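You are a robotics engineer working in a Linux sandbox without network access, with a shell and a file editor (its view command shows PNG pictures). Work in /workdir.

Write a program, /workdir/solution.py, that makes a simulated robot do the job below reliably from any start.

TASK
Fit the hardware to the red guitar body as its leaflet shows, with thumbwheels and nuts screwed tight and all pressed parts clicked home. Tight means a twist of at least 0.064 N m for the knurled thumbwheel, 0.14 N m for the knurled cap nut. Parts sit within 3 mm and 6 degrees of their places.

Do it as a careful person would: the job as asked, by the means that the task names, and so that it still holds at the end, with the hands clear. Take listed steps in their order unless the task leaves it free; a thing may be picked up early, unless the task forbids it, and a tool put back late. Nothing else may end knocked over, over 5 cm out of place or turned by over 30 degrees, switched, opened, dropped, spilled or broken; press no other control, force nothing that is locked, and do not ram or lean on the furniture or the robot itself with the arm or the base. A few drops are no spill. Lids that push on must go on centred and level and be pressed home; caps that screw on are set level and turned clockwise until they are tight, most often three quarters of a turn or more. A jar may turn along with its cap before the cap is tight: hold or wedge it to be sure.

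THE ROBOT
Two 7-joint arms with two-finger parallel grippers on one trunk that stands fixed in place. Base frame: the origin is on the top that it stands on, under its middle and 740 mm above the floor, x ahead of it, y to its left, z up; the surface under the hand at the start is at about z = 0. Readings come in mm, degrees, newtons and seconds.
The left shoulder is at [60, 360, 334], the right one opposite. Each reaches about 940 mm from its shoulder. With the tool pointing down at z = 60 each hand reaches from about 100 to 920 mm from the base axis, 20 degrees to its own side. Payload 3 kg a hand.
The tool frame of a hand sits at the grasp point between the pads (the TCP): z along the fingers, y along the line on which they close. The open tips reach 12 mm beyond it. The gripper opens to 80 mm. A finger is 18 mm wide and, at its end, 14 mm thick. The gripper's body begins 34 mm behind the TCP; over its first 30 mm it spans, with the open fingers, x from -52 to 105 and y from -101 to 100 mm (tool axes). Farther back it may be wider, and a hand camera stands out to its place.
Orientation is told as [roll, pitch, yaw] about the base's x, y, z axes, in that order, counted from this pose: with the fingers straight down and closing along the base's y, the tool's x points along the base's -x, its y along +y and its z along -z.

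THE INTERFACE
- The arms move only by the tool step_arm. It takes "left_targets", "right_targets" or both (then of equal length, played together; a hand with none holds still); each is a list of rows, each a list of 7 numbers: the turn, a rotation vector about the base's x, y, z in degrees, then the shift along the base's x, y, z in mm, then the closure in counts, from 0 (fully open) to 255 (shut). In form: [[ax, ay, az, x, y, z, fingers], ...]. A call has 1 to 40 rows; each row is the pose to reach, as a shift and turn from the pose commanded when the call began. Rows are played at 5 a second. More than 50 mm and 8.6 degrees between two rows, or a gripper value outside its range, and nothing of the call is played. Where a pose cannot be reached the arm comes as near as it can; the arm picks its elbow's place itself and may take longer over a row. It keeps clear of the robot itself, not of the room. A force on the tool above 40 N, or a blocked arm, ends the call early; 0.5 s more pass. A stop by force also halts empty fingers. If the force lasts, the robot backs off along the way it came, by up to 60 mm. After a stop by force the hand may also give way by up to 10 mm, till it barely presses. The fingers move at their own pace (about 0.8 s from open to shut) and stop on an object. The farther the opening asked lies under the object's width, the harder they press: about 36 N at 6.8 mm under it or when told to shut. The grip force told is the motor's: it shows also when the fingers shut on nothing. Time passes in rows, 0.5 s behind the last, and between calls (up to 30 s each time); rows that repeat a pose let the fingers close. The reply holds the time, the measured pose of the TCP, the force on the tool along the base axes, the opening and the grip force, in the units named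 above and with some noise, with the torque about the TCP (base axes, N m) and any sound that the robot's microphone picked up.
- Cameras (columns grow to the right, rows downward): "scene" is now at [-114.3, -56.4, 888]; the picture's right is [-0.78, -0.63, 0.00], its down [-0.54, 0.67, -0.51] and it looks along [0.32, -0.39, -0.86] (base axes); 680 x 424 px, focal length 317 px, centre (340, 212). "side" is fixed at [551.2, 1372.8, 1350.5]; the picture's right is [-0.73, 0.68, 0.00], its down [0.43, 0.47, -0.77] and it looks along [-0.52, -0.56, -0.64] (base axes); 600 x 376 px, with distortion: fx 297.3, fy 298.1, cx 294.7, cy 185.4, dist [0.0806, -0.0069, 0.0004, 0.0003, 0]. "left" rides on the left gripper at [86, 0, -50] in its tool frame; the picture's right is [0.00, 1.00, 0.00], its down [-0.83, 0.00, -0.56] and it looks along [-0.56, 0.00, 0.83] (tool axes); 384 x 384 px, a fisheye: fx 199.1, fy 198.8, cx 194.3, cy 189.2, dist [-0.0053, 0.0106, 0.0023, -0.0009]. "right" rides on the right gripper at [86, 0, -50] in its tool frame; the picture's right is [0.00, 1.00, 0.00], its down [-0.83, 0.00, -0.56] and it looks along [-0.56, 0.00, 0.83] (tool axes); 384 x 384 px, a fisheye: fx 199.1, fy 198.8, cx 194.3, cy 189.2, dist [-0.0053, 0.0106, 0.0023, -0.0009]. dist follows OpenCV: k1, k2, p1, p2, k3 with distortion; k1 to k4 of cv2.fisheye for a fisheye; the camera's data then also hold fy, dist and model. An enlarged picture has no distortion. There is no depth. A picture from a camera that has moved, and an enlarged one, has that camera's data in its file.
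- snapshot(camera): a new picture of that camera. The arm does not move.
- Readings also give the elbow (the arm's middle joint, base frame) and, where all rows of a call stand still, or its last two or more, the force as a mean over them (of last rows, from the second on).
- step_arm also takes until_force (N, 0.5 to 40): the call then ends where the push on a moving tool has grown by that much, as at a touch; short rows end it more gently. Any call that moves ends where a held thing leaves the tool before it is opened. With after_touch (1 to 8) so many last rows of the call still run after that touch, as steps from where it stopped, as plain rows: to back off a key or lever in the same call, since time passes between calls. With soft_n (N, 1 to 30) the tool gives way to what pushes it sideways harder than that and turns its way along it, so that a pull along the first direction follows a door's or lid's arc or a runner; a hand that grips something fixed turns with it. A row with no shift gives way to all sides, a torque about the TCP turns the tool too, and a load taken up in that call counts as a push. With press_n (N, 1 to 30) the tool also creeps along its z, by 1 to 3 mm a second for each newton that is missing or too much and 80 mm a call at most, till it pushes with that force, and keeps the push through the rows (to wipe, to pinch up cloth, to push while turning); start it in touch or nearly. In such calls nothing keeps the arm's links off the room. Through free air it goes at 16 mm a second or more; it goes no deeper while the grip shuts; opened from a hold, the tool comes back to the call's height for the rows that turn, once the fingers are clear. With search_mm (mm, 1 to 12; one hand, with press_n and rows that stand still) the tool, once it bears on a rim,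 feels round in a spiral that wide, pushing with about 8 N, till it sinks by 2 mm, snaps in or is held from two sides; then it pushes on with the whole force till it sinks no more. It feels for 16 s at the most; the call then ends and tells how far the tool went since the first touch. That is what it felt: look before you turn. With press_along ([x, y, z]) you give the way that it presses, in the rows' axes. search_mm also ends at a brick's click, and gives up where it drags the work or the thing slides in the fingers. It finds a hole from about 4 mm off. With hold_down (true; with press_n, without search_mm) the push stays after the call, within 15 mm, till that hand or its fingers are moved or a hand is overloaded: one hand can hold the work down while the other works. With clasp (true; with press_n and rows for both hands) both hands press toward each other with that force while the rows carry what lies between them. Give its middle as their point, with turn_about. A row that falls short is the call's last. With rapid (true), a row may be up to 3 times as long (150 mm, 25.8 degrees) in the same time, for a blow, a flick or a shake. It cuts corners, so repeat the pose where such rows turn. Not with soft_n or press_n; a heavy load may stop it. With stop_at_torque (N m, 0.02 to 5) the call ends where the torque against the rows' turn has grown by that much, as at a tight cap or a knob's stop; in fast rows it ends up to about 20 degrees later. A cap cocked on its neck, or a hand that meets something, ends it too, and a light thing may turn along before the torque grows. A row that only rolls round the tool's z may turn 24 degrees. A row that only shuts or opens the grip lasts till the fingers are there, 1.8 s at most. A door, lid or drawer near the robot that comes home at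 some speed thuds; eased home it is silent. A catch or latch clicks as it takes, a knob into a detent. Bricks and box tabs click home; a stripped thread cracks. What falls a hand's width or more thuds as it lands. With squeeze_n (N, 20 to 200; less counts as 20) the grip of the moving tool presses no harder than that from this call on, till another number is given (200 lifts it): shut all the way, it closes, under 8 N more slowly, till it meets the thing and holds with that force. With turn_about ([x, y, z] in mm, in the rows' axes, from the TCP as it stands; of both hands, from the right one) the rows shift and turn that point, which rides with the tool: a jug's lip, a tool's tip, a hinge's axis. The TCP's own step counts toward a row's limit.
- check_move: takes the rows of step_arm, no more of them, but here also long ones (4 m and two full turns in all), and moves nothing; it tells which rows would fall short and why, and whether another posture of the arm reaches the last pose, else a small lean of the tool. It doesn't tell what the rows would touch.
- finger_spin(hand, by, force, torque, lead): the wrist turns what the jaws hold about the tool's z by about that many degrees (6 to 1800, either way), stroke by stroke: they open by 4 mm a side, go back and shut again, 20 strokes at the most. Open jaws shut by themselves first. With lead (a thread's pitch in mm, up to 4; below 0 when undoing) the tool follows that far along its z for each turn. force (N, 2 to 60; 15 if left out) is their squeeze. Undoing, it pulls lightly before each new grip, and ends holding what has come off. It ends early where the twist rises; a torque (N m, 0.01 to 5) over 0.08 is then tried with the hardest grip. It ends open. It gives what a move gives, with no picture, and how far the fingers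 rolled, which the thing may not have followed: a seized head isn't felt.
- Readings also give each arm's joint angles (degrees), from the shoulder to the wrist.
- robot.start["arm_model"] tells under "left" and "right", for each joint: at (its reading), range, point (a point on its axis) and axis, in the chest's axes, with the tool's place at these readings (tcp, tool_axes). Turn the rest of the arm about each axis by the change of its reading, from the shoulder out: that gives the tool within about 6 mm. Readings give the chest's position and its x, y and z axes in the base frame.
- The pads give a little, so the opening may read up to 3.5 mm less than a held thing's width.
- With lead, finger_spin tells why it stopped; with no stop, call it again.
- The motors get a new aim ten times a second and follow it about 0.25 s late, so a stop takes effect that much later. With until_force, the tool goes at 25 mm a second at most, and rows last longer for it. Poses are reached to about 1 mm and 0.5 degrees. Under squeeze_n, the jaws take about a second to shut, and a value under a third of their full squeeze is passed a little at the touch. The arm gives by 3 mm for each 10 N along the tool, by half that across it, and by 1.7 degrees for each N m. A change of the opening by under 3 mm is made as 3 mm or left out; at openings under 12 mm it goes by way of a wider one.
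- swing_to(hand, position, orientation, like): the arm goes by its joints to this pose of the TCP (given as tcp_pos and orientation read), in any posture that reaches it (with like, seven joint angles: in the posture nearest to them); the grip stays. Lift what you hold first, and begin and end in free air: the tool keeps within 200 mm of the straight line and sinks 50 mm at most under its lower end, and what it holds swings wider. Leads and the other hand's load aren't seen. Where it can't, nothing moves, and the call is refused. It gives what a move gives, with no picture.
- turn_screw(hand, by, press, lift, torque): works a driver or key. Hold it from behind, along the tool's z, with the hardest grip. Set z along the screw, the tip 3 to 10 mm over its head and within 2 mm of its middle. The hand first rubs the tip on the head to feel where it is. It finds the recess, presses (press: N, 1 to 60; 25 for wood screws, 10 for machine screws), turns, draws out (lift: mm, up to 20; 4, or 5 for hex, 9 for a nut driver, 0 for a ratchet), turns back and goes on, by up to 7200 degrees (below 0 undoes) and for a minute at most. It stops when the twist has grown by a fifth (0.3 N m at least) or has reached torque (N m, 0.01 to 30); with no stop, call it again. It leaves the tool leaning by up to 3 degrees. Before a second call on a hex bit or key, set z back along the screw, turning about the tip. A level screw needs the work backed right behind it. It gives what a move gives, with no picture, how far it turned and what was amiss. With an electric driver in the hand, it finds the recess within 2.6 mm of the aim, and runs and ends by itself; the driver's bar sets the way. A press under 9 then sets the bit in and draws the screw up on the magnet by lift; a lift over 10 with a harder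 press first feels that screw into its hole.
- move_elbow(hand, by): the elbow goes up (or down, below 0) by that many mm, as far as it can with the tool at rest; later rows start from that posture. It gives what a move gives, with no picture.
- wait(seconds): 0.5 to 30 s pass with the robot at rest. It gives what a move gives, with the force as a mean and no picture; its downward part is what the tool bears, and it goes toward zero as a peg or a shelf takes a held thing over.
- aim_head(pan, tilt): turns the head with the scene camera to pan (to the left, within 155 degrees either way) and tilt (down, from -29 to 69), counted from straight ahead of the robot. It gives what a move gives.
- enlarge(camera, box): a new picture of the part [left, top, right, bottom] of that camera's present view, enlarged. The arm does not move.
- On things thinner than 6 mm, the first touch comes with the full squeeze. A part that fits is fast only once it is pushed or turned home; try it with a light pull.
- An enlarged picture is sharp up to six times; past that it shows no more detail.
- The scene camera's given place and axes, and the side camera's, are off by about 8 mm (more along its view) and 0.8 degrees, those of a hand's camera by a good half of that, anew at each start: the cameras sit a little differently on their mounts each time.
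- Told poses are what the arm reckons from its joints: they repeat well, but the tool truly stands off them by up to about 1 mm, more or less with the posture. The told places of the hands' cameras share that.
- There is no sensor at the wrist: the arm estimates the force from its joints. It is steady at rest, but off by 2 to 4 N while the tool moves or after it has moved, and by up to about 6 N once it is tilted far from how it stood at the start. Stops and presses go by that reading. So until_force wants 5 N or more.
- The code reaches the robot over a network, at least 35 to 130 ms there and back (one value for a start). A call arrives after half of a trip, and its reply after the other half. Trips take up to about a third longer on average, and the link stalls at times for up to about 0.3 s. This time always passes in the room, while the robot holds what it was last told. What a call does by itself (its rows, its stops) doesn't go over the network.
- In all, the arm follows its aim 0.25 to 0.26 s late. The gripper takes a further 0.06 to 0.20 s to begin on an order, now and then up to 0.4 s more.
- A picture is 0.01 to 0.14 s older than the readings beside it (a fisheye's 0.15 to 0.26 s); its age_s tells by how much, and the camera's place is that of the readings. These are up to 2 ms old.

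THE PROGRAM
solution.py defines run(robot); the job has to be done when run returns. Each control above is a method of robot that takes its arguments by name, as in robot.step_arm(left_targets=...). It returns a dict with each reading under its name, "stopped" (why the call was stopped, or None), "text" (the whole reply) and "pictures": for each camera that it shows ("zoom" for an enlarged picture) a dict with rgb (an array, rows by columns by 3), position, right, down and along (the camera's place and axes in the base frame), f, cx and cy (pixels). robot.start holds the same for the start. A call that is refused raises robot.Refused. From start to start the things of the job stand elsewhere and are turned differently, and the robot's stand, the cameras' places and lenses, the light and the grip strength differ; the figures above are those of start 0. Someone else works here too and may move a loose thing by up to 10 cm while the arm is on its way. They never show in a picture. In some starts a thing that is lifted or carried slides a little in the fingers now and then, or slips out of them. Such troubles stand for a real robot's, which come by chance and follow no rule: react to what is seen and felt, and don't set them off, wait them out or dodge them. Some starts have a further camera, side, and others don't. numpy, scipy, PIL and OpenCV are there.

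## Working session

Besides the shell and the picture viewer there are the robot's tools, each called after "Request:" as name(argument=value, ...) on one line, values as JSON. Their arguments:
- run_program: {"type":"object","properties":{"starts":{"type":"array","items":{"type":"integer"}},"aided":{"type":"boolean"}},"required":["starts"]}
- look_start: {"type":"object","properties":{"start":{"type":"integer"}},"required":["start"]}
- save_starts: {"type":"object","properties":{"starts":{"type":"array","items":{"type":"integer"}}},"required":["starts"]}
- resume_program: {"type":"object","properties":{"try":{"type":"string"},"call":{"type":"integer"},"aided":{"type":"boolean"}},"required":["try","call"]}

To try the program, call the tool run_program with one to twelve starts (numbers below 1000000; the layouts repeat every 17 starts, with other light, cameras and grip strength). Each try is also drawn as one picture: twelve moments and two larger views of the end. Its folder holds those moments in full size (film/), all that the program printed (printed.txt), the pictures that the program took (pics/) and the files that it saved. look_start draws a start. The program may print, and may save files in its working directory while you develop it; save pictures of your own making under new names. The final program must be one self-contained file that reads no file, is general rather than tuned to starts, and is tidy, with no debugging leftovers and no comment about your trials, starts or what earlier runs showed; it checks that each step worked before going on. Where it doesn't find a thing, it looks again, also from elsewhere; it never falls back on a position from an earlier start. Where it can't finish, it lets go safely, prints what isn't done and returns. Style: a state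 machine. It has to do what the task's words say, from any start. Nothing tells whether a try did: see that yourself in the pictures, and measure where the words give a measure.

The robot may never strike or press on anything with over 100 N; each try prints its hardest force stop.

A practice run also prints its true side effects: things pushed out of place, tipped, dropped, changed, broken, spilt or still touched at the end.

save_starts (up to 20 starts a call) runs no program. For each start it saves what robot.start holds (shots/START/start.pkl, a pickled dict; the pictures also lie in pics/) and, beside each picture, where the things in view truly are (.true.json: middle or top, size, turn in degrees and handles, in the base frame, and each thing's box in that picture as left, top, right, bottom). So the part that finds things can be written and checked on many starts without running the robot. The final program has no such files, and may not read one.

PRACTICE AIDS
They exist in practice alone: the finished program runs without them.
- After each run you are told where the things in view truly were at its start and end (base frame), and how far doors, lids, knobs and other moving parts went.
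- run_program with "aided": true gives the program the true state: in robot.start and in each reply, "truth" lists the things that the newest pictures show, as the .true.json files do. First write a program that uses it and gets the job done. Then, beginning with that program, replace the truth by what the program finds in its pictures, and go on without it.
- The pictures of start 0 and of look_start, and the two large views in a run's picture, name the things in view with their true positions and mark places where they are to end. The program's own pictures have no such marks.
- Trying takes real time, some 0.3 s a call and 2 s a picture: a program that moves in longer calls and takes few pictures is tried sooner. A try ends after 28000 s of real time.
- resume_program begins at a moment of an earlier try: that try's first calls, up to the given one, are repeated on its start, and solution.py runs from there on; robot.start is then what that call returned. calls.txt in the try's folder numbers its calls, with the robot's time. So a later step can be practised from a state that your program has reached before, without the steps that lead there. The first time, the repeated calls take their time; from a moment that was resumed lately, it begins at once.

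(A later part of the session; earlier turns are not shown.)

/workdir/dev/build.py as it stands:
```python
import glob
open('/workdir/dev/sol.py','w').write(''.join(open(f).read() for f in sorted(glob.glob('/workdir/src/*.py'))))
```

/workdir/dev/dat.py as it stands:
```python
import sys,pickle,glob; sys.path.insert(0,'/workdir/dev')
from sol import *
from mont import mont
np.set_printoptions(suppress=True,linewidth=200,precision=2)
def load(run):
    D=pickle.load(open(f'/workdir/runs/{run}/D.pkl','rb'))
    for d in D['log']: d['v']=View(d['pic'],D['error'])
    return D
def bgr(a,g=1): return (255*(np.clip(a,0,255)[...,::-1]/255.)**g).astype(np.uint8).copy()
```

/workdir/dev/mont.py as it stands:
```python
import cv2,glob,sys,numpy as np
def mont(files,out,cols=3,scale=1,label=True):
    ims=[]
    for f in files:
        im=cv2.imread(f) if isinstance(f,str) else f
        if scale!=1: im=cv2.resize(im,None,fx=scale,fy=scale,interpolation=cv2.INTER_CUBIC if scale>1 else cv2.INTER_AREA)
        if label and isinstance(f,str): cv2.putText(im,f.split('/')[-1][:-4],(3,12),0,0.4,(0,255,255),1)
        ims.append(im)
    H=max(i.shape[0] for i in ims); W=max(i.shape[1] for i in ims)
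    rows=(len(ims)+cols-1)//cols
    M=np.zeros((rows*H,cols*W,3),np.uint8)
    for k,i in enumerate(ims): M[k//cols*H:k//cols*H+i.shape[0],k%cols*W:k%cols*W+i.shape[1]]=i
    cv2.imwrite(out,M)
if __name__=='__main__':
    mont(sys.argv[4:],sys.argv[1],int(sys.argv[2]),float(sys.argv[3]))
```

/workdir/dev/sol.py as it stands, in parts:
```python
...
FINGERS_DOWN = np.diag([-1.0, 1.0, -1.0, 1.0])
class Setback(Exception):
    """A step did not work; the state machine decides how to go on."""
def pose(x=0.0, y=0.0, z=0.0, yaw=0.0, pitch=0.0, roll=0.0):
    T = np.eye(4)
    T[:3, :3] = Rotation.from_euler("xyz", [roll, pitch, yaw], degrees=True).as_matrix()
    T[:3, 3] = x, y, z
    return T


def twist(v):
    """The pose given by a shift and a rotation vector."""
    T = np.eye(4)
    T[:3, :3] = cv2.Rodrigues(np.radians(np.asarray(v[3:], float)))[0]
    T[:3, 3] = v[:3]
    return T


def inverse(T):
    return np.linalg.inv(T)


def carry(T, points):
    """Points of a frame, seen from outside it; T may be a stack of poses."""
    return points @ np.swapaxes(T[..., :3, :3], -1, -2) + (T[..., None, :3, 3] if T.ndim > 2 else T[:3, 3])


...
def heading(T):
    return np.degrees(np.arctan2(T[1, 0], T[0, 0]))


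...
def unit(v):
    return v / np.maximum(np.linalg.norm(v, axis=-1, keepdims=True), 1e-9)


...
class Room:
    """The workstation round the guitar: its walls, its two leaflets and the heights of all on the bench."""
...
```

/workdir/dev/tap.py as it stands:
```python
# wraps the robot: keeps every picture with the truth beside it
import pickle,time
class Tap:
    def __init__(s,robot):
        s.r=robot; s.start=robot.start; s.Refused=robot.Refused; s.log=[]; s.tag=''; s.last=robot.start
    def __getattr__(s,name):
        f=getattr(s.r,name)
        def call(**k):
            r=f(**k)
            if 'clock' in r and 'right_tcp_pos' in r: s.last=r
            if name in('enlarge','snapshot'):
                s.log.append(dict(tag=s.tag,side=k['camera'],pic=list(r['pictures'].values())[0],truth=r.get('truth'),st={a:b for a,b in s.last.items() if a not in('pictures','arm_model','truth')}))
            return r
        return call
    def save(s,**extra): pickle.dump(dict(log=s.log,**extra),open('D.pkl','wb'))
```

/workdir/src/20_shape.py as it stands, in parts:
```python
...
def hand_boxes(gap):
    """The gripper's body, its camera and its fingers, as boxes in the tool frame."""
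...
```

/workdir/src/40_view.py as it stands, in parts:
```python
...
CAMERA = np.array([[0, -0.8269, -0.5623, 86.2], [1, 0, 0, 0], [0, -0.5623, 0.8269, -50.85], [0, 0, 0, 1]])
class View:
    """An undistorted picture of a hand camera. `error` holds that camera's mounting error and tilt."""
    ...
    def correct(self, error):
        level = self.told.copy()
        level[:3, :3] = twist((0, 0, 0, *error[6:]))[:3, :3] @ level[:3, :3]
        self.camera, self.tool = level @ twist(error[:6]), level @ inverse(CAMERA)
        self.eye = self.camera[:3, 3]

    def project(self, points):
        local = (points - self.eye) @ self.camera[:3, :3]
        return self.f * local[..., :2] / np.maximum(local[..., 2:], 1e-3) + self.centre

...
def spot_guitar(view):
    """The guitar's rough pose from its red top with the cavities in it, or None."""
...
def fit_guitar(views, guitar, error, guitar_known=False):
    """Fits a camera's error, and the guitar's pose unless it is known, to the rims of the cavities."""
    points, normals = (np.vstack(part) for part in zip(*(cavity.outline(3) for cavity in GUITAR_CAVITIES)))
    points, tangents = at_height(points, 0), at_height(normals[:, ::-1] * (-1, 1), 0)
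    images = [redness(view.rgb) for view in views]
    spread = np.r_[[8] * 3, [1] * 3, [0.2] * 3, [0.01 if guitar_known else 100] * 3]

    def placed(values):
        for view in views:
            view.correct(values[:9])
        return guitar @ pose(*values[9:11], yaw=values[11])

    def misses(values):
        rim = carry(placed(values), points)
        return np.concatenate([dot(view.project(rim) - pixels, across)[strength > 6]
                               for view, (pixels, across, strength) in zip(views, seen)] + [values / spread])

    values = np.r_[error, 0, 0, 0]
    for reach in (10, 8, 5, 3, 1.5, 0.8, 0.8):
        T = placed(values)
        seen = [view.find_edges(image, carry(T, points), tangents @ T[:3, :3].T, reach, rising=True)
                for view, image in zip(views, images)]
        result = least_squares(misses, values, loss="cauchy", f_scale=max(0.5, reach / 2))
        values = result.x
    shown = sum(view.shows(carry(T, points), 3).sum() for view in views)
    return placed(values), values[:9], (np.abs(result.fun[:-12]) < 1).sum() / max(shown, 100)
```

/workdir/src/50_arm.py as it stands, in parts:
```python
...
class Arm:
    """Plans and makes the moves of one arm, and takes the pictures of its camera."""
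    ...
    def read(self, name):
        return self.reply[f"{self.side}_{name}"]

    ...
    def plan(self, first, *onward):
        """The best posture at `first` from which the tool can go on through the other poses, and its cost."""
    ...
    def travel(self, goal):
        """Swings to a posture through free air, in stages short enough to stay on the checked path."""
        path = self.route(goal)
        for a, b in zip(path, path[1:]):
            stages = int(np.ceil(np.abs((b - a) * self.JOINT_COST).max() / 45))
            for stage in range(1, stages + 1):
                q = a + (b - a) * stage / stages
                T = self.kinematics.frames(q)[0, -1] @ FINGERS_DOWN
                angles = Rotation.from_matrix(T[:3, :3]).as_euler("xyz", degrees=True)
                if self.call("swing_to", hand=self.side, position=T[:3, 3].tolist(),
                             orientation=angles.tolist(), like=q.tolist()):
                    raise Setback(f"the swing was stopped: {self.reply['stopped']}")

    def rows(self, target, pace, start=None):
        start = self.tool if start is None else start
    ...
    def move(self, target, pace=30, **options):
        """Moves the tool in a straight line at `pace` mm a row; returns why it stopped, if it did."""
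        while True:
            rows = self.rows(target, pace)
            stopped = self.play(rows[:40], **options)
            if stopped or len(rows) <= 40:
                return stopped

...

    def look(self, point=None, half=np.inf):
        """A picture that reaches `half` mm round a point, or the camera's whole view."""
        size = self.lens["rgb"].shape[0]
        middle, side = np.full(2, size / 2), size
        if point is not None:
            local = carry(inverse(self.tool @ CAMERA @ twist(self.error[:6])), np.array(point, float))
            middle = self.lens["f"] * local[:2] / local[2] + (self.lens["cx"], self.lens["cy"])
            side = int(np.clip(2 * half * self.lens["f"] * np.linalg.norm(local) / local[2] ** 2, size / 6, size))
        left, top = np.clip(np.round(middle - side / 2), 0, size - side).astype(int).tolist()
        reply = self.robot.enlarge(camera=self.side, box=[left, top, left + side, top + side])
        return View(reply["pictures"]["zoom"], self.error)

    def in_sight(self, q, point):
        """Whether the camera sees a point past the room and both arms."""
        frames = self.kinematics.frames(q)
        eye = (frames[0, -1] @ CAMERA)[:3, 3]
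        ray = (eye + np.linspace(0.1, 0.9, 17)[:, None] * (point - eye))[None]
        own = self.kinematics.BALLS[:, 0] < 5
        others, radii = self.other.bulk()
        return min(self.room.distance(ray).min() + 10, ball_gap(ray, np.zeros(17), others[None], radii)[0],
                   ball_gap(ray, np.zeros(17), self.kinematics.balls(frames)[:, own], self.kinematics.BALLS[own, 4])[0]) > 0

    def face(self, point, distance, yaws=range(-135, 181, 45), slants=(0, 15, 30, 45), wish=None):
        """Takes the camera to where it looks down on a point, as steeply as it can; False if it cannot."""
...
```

View /workdir/pics/a.png

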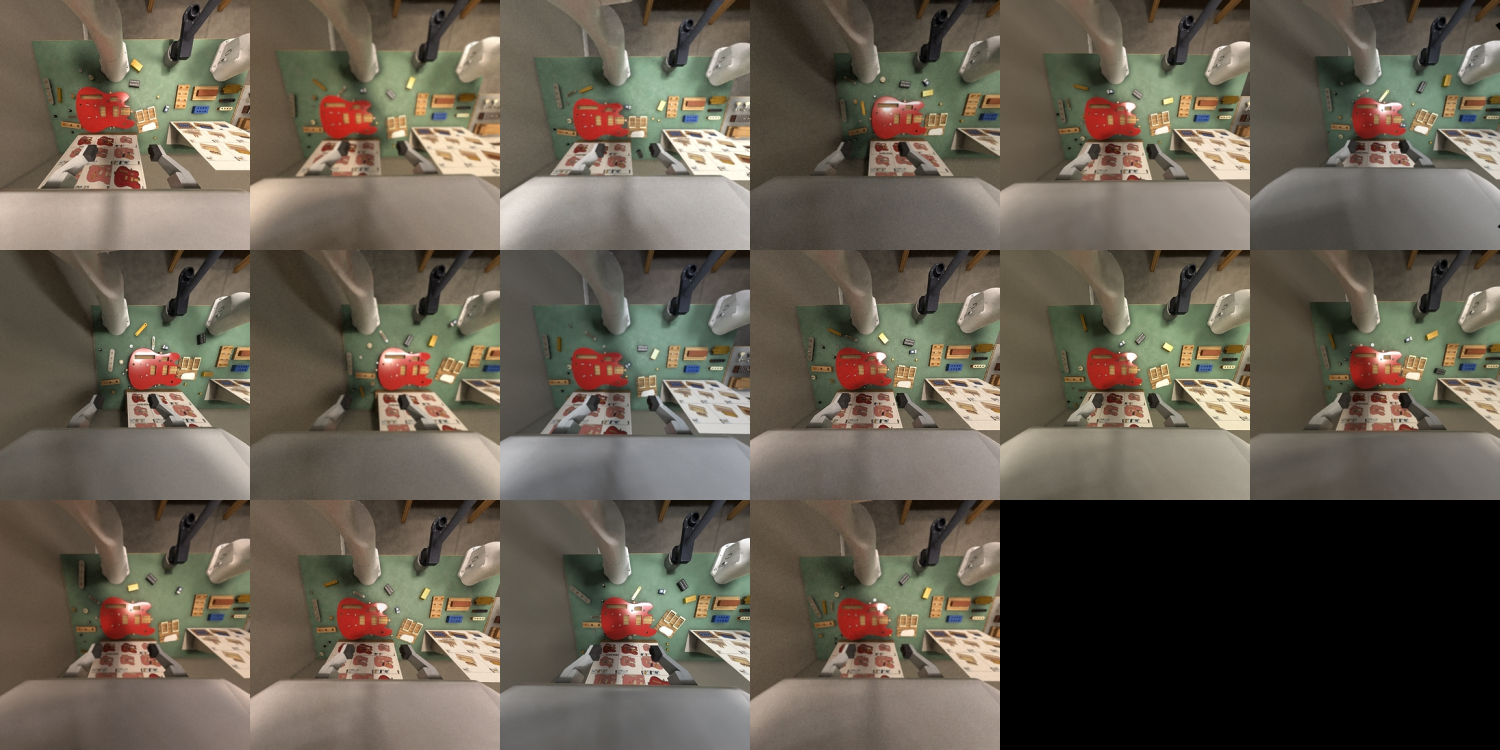

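```bash
cd /workdir; cat runs/014_start4/calls.txt | head -14; cat runs/014_start4/pics/009_zoom.json; echo; python3 - <<'E'
import sys; sys.path.insert(0,'dev')
from dat import *
D=load('014_start8')
for l in D['log'][:12]: print(l['tag'],l['v'].f,l['v'].centre,l['pic']['age_s'])
st=pickle.load(open('shots/8/start.pkl','rb'));print({k:v for k,v in st['pictures']['right'].items() if k!='rgb'})
E
grep -n "enlarge" -r runs/009_start2/solution.py | head
```

```text
1 1.8 s step_arm
2 4.5 s swing_to
3 7.1 s swing_to
4 8.9 s swing_to
5 10.6 s swing_to
6 12.3 s swing_to
7 12.5 s enlarge
8 15.0 s swing_to
9 16.1 s wait
10 16.3 s enlarge
11 18.6 s swing_to
{"position": [341.4, -299.3, 461.1], "right": [0.0007, 1.0, -0.0009], "down": [0.9844, -0.0006, 0.1758], "along": [0.1758, -0.001, -0.9844], "f": 89.5, "cx": 191.8, "cy": 191.8, "age_s": 0.205}
home 89.5 [191.8 191.8] 0.222
cal 218.4 [191.4 270. ] 0.238
cal 270.0 [214.6 271.6] 0.234
cal 269.8 [168.  271.6] 0.237
cal 262.8 [184.5 240.5] 0.231
cal 262.7 [200.3 240.5] 0.222
cal 316.7 [188.8 264.1] 0.226
cal 371.1 [191.3 218.4] 0.23
survey 272.8 [184.3 266.3] 0.236
survey 272.8 [186.6 266.2] 0.219
survey 272.8 [186.6 266.2] 0.245
survey 272.8 [186.6 266.2] 0.224
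{'position': array([ 283.7, -560.6,  354.7]), 'right': array([-0.,  1.,  0.]), 'down': array([ 0.83, -0.  ,  0.56]), 'along': array([ 0.56,  0.  , -0.83]), 'f': 199.1, 'cx': 194.3, 'cy': 189.2, 'fy': 198.8, 'dist': array([-0.01,  0.01,  0.  , -0.  ]), 'model': 'fisheye', 'age_s': 0.242}
8:        r=robot.enlarge(camera=h,box=box); D.append(dict(tag=tag,h=h,pic=r['pictures']['zoom'],st={k:v for k,v in x.st.items() if k!='pictures'}))
```

```bash
cd /workdir; python3 - <<'E'
s=open('src/50_arm.py').read()
a=s.index('    def look(self'); b=s.index('    def in_sight')
s=s[:a]+'''    def look(self, point, half):
        """A picture that reaches about `half` mm round a point."""
        local = carry(inverse(self.tool @ CAMERA @ twist(self.error[:6])), np.array(point, float))
        corners = (local[:2] + half * np.linalg.norm(local) / local[2] * np.array([(-1, -1), (-1, 1), (1, -1), (1, 1)]))
        off_axis = np.linalg.norm(corners, axis=1, keepdims=True)
        pixels = self.lens["f"] * unit(corners) * np.arctan2(off_axis, local[2]) + (self.lens["cx"], self.lens["cy"])
        size = self.lens["rgb"].shape[0]
        side = int(np.clip(np.ptp(pixels, axis=0).mean(), size / 6, size))
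        left, top = np.clip(np.round(pixels.mean(0) - side / 2), 0, size - side).astype(int).tolist()
        reply = self.robot.enlarge(camera=self.side, box=[left, top, left + side, top + side])
        return View(reply["pictures"]["zoom"], self.error)

'''+s[b:]
s=s.replace('''                    raise Setback(f"the swing was stopped: {self.reply['stopped']}")
''','''                    raise Setback(f"the swing was stopped: {self.reply['stopped']}")
        self.call("wait", seconds=0.5)
''')
open('src/50_arm.py','w').write(s)
s=open('src/40_view.py').read()
s=s.replace("spread = np.r_[[8] * 3, [1] * 3, [0.2] * 3,","spread = np.r_[[8] * 3, [1] * 3, 0.05, 0.05, 0.01,")
open('src/40_view.py','w').write(s)
E
python3 dev/build.py
cat > dev/common.py <<'E'
import sys,time; sys.path.insert(0,'/workdir/dev')
from sol import *
from tap import Tap
np.set_printoptions(suppress=True,linewidth=200,precision=2)
def begin(robot):
    r=Tap(robot); room=Room(); R=Arm(r,'right',room); L=Arm(r,'left',room); R.other=L; L.other=R
    T=L.tool; T[0,3]=min(T[0,3],400); T[2,3]=420; L.move(T)
    L.travel(L.plan(pose(220,660,400,yaw=60)@FINGERS_DOWN)[0])
    R.travel(R.plan(pose(400,-300,380,pitch=24)@FINGERS_DOWN)[0])
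    r.tag='home'; v=R.look((380,-300,50),450); G=spot_guitar(v)
    G,e,sc=fit_guitar([v],G,R.error,False); room.guitar=G; print('rough',G[:3,3],heading(G),sc)
    views=[v]; r.tag='cal'
    for x,y,z,yaw,pitch in ((0,0,220,0,10),(0,30,140,-80,0),(0,-60,140,80,0),(0,0,200,150,10),(0,0,200,-150,10),(0,60,110,0,0),(-20,-60,110,0,0)):
        q,c=R.plan(G@pose(x,y,z,yaw=yaw,pitch=pitch)@FINGERS_DOWN)
        if q is None: print('no',x,y,yaw); continue
        R.travel(q); views.append(R.look(carry(G,np.array([-10,y,0.])),z*.8))
    G,R.error,sc=fit_guitar(views,G,R.error); room.guitar=G
    print('guitar',G[:3,3],round(heading(G),2),R.error,round(sc,2))
    return r,room,R,L,G
E
cat > solution.py <<'E'
import sys; sys.path.insert(0,'/workdir/dev')
from common import *
def run(robot):
    r,room,R,L,G=begin(robot)
    def at(T):
        q,c=R.plan(T@FINGERS_DOWN)
        if q is None: return False
        try: R.travel(q)
        except Setback as e: print(e); return False
        return True
    P=dict(gold=(246,20,15,45,-166),black=(201,-203,15,45,-35),battery=(184,-397,12,35,-84),bridge=(266,-704,10,52,-83),tail=(156,-602,8,60,-12),ring=(363,16,18,55,-77),guard=(466,-2,16,62,-77),
           panel=(320,-760,15,95,0),knob=(343,-806,10,18,0),switch=(532,-632,20,26,0),jack=(361,-605,14,22,0),wheel=(408,-629,4,16,0),nut=(437,-179,8,16,0),cap=(471,-774,30,22,0))
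    P['nut']=(572,1,8,16,0)
    for n,(x,y,z,half,yaw0) in P.items():
        r.tag=n
        if R.face((x,y,z),max(200,half*2.6)): R.look((x,y,z),half)
        for yaw in (0,90,180,270):
            if any(at(pose(x,y,104,yaw=yaw+yaw0+d)@pose(x=-120)) for d in (0,25,-25)): R.look((x,y,z),half)
    r.tag='pins'
    pins=[(37,-44,10),(-37,-44,10),(41,-90,12),(-41,-90,12),(-66,120,6),(-65,39,6),(42.5,0,3),(-42.5,0,3),(42.5,88,3),(-42.5,88,3),(-92,12,3),(-92,-144,3)]
    for yaw in (0,100,-100):
      for cy in (-80,60):
        if at(G@pose(-20,cy,60,yaw=yaw)):
            for k,p in enumerate(pins):
                if (p[1]<-20)==(cy<0): r.tag='pin%d'%k; R.look(carry(G,np.array(p,float)),16)
            r.tag='local'; R.look(carry(G,np.array((-20,cy,0.))),110)
    r.tag='leaf'
    for y,yaw in ((-330,55),(-250,30),(300,-30),(370,-55),(420,35)):
        if at(G@pose(60,y,150,yaw=yaw)): R.look(carry(G,np.array((200,(-190 if y<0 else 235 if yaw<0 else 500),40.))),200)
    r.tag='mast'
    for T in (pose(260,0,150,yaw=180),pose(150,-150,200,yaw=130),pose(150,150,200,yaw=-130)):
        if at(T): R.look((20,0,60),170)
    L.travel(L.plan(pose(330,130,330,yaw=-90,pitch=-40)@FINGERS_DOWN)[0])
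    r.tag='hand'
    for yaw in (0,90,-90):
        at(pose(330,-230,300,yaw=yaw)); L.look((330,-230,335),125); L.look((330,-230,310),55)
    r.tag='guitarL'; at(pose(330,-500,350)); L.look(G[:3,3],200)
    r.save(G=G,error=R.error)
E
```

```text
(no output)
```

Request:
run_program(starts=[3])

```text
start 3: the program ran to its end; ended at 479 s after 357 calls; force stops 0; side effects: none; picture: runs/015_start3/film.png
truly, at the start (base frame, mm): gold pickup middle [246.0, 20.0, 10.0], turned -166.0 degrees; black pickup middle [201.0, -203.0, 10.0], turned -35.0 degrees; preamp battery middle [184.0, -397.0, 9.0], turned -84.0 degrees; guitar bridge middle [266.0, -704.0, 8.0], turned -83.0 degrees; gold tailpiece middle [156.0, -602.0, 7.0], turned -12.0 degrees; cream pickup ring middle [363.0, 16.0, 18.0], turned -77.0 degrees; cream pickup ring middle [382.0, -66.0, 18.0], turned -77.0 degrees; white pickguard middle [466.0, -2.0, 16.0], turned -77.0 degrees; four-pot control panel middle [320.0, -760.0, 15.0], turned 0.0 degrees; black control knob middle [549.0, -700.0, 9.0], turned -26.0 degrees; black control knob middle [343.0, -806.0, 9.0], turned 12.0 degrees; toggle switch middle [532.0, -632.0, 19.0], turned 19.0 degrees; gold output jack middle [361.0, -605.0, 13.0], turned 59.0 degrees; knurled thumbwheel middle [408.0, -629.0, 4.0], turned -126.0 degrees; knurled cap nut middle [437.0, -179.0, 8.0], turned 83.0 degrees; knurled cap nut middle [572.0, 1.0, 8.0], turned 77.0 degrees
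truly, at the end (base frame, mm): gold pickup middle [246.0, 20.0, 10.0], turned -166.0 degrees; black pickup middle [201.0, -203.0, 10.0], turned -35.0 degrees; preamp battery middle [184.0, -397.0, 9.0], turned -84.0 degrees; guitar bridge middle [266.0, -704.0, 8.0], turned -83.0 degrees; gold tailpiece middle [156.0, -602.0, 7.0], turned -12.0 degrees; cream pickup ring middle [363.0, 16.0, 18.0], turned -77.0 degrees; cream pickup ring middle [382.0, -66.0, 18.0], turned -77.0 degrees; white pickguard middle [466.0, -2.0, 16.0], turned -77.0 degrees; four-pot control panel middle [320.0, -760.0, 15.0], turned 0.0 degrees; black control knob middle [549.0, -700.0, 9.0], turned -26.0 degrees; black control knob middle [626.0, -763.0, 9.0], turned -6.0 degrees; black control knob middle [592.0, -664.0, 9.0], turned 174.0 degrees; black control knob middle [343.0, -806.0, 9.0], turned 12.0 degrees; toggle switch middle [532.0, -632.0, 19.0], turned 19.0 degrees; orange switch cap middle [471.0, -774.0, 31.0], turned -84.0 degrees; gold output jack middle [361.0, -605.0, 13.0], turned 59.0 degrees
rough [ 380.06 -395.78   50.  ] -0.05075257172430324 1.0
guitar [ 380.41 -397.24   50.  ] 0.04 [ 0.58 -0.16  0.8   0.07  0.68 -0.09 -0.04  0.03 -0.  ] 0.96
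```

```bash
cd /workdir; python3 - <<'E'
import sys; sys.path.insert(0,'dev')
from dat import *
D=load('015_start3')
from collections import Counter
print(Counter(l['tag'] for l in D['log']))
def row(t):
    ims=[bgr(l['v'].rgb,.75) for l in D['log'] if l['tag']==t][:5]
    return ims+[np.zeros((384,384,3),np.uint8)]*(5-len(ims))
mont(sum((row(t) for t in('switch','jack','nut','cap','panel')),[]),'pics/a.png',5,.85)
mont(sum((row(t) for t in('bridge','tail','ring','guard','knob')),[]),'pics/b.png',5,.85)
E
```

```text
Counter({'cal': 7, 'local': 6, 'hand': 6, 'gold': 5, 'tail': 5, 'ring': 5, 'guard': 5, 'jack': 5, 'wheel': 5, 'leaf': 5, 'black': 4, 'bridge': 4, 'panel': 4, 'switch': 4, 'cap': 4, 'battery': 3, 'pin0': 3, 'pin1': 3, 'pin2': 3, 'pin3': 3, 'pin11': 3, 'pin4': 3, 'pin5': 3, 'pin6': 3, 'pin7': 3, 'pin8': 3, 'pin9': 3, 'pin10': 3, 'knob': 2, 'nut': 2, 'home': 1, 'mast': 1, 'guitarL': 1})
```

View /workdir/pics/a.png

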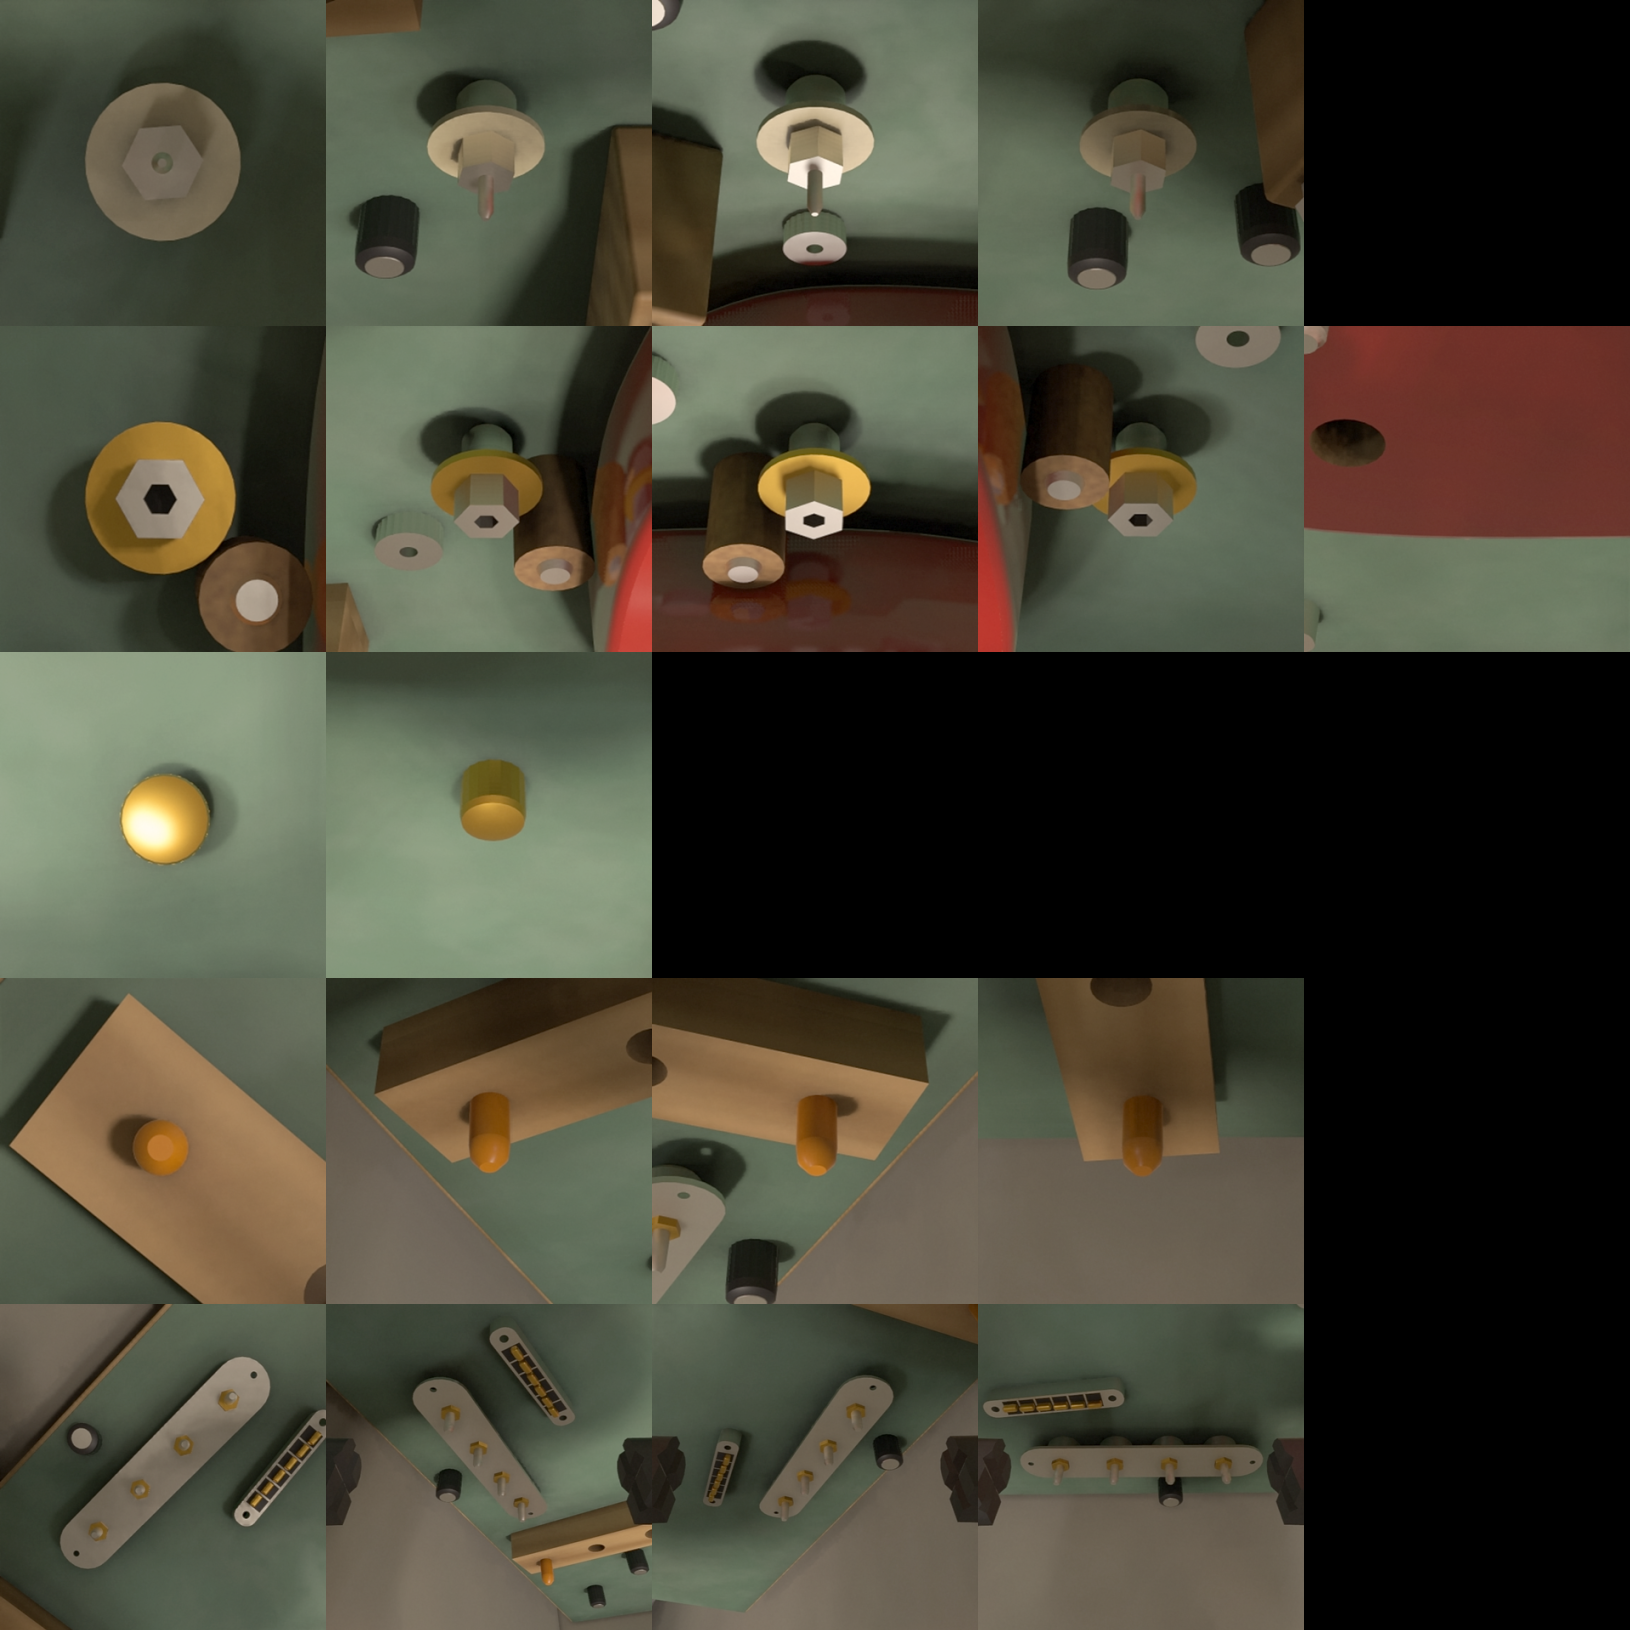

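View /workdir/pics/b.png

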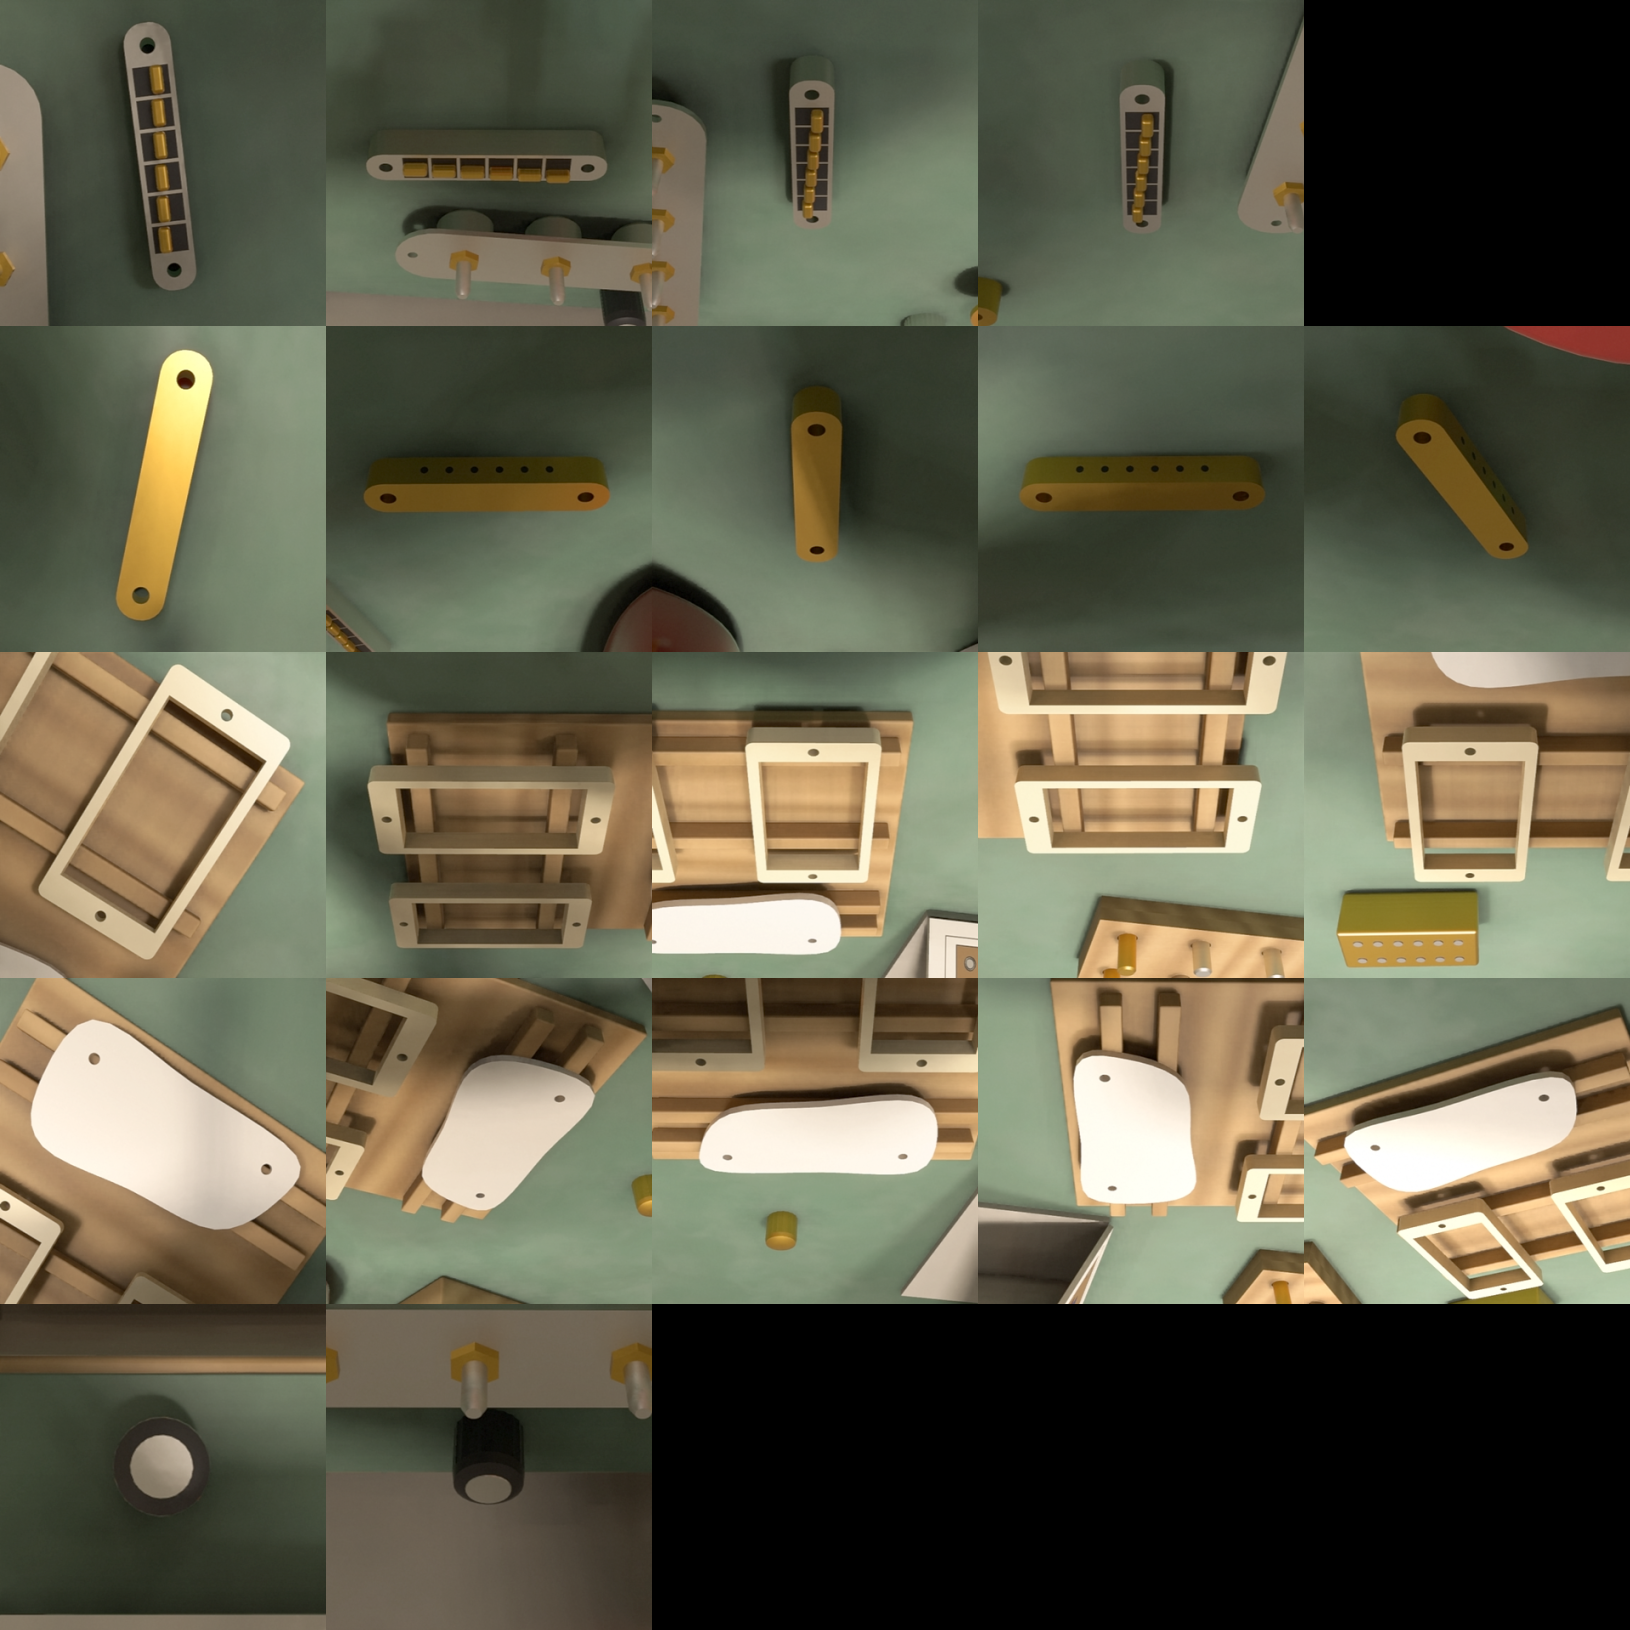

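```bash
cd /workdir; python3 - <<'E'
import sys; sys.path.insert(0,'dev')
from dat import *
D=load('015_start3'); G=D['G']
vl=[l['v'] for l in D['log'] if l['tag']=='guitarL']
_,e,sc=fit_guitar(vl,G,np.zeros(9),True); print(e,sc)
ims=[]
for k,l in enumerate([l for l in D['log'] if l['tag']=='hand']):
    v=l['v']; v.correct(e); s=l['st']; r,p,y=s['right_orientation']; T=pose(*s['right_tcp_pos'],yaw=y,pitch=p,roll=r)@FINGERS_DOWN
    im=cv2.resize(bgr(v.rgb,.7),None,fx=1.5,fy=1.5,interpolation=cv2.INTER_CUBIC)
    for lo,hi in hand_boxes(80):
        B=np.array([[(lo,hi)[i][0],(lo,hi)[j][1],(lo,hi)[m][2]] for i in(0,1) for j in(0,1) for m in(0,1)])
        u=np.round(v.project(carry(T,B))*1.5+.25).astype(int)
        for i in range(8):
            for b in (1,2,4):
                if not i&b: cv2.line(im,tuple(u[i]),tuple(u[i|b]),(0,255,0),1)
    ims.append(im[::-1,::-1].copy()); print(y,carry(inverse(T),v.eye))
mont(ims[::2]+ims[1::2],'pics/a.png',3)
mont([bgr(l['v'].rgb,.75) for l in D['log'] if l['tag'] in('leaf','mast')],'pics/b.png',3,1.5)
E
```

```text
[ 0.44  4.82 -8.89 -0.08 -0.06  0.03 -0.   -0.   -0.  ] 0.9879518072289156
0.0 [  0.13 466.41 -20.39]
0.0 [  0.13 466.41 -20.39]
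90.1 [-466.68   -0.52  -19.26]
90.1 [-466.68   -0.52  -19.26]
-90.1 [466.21  -1.27 -20.49]
-90.1 [466.21  -1.27 -20.49]
```

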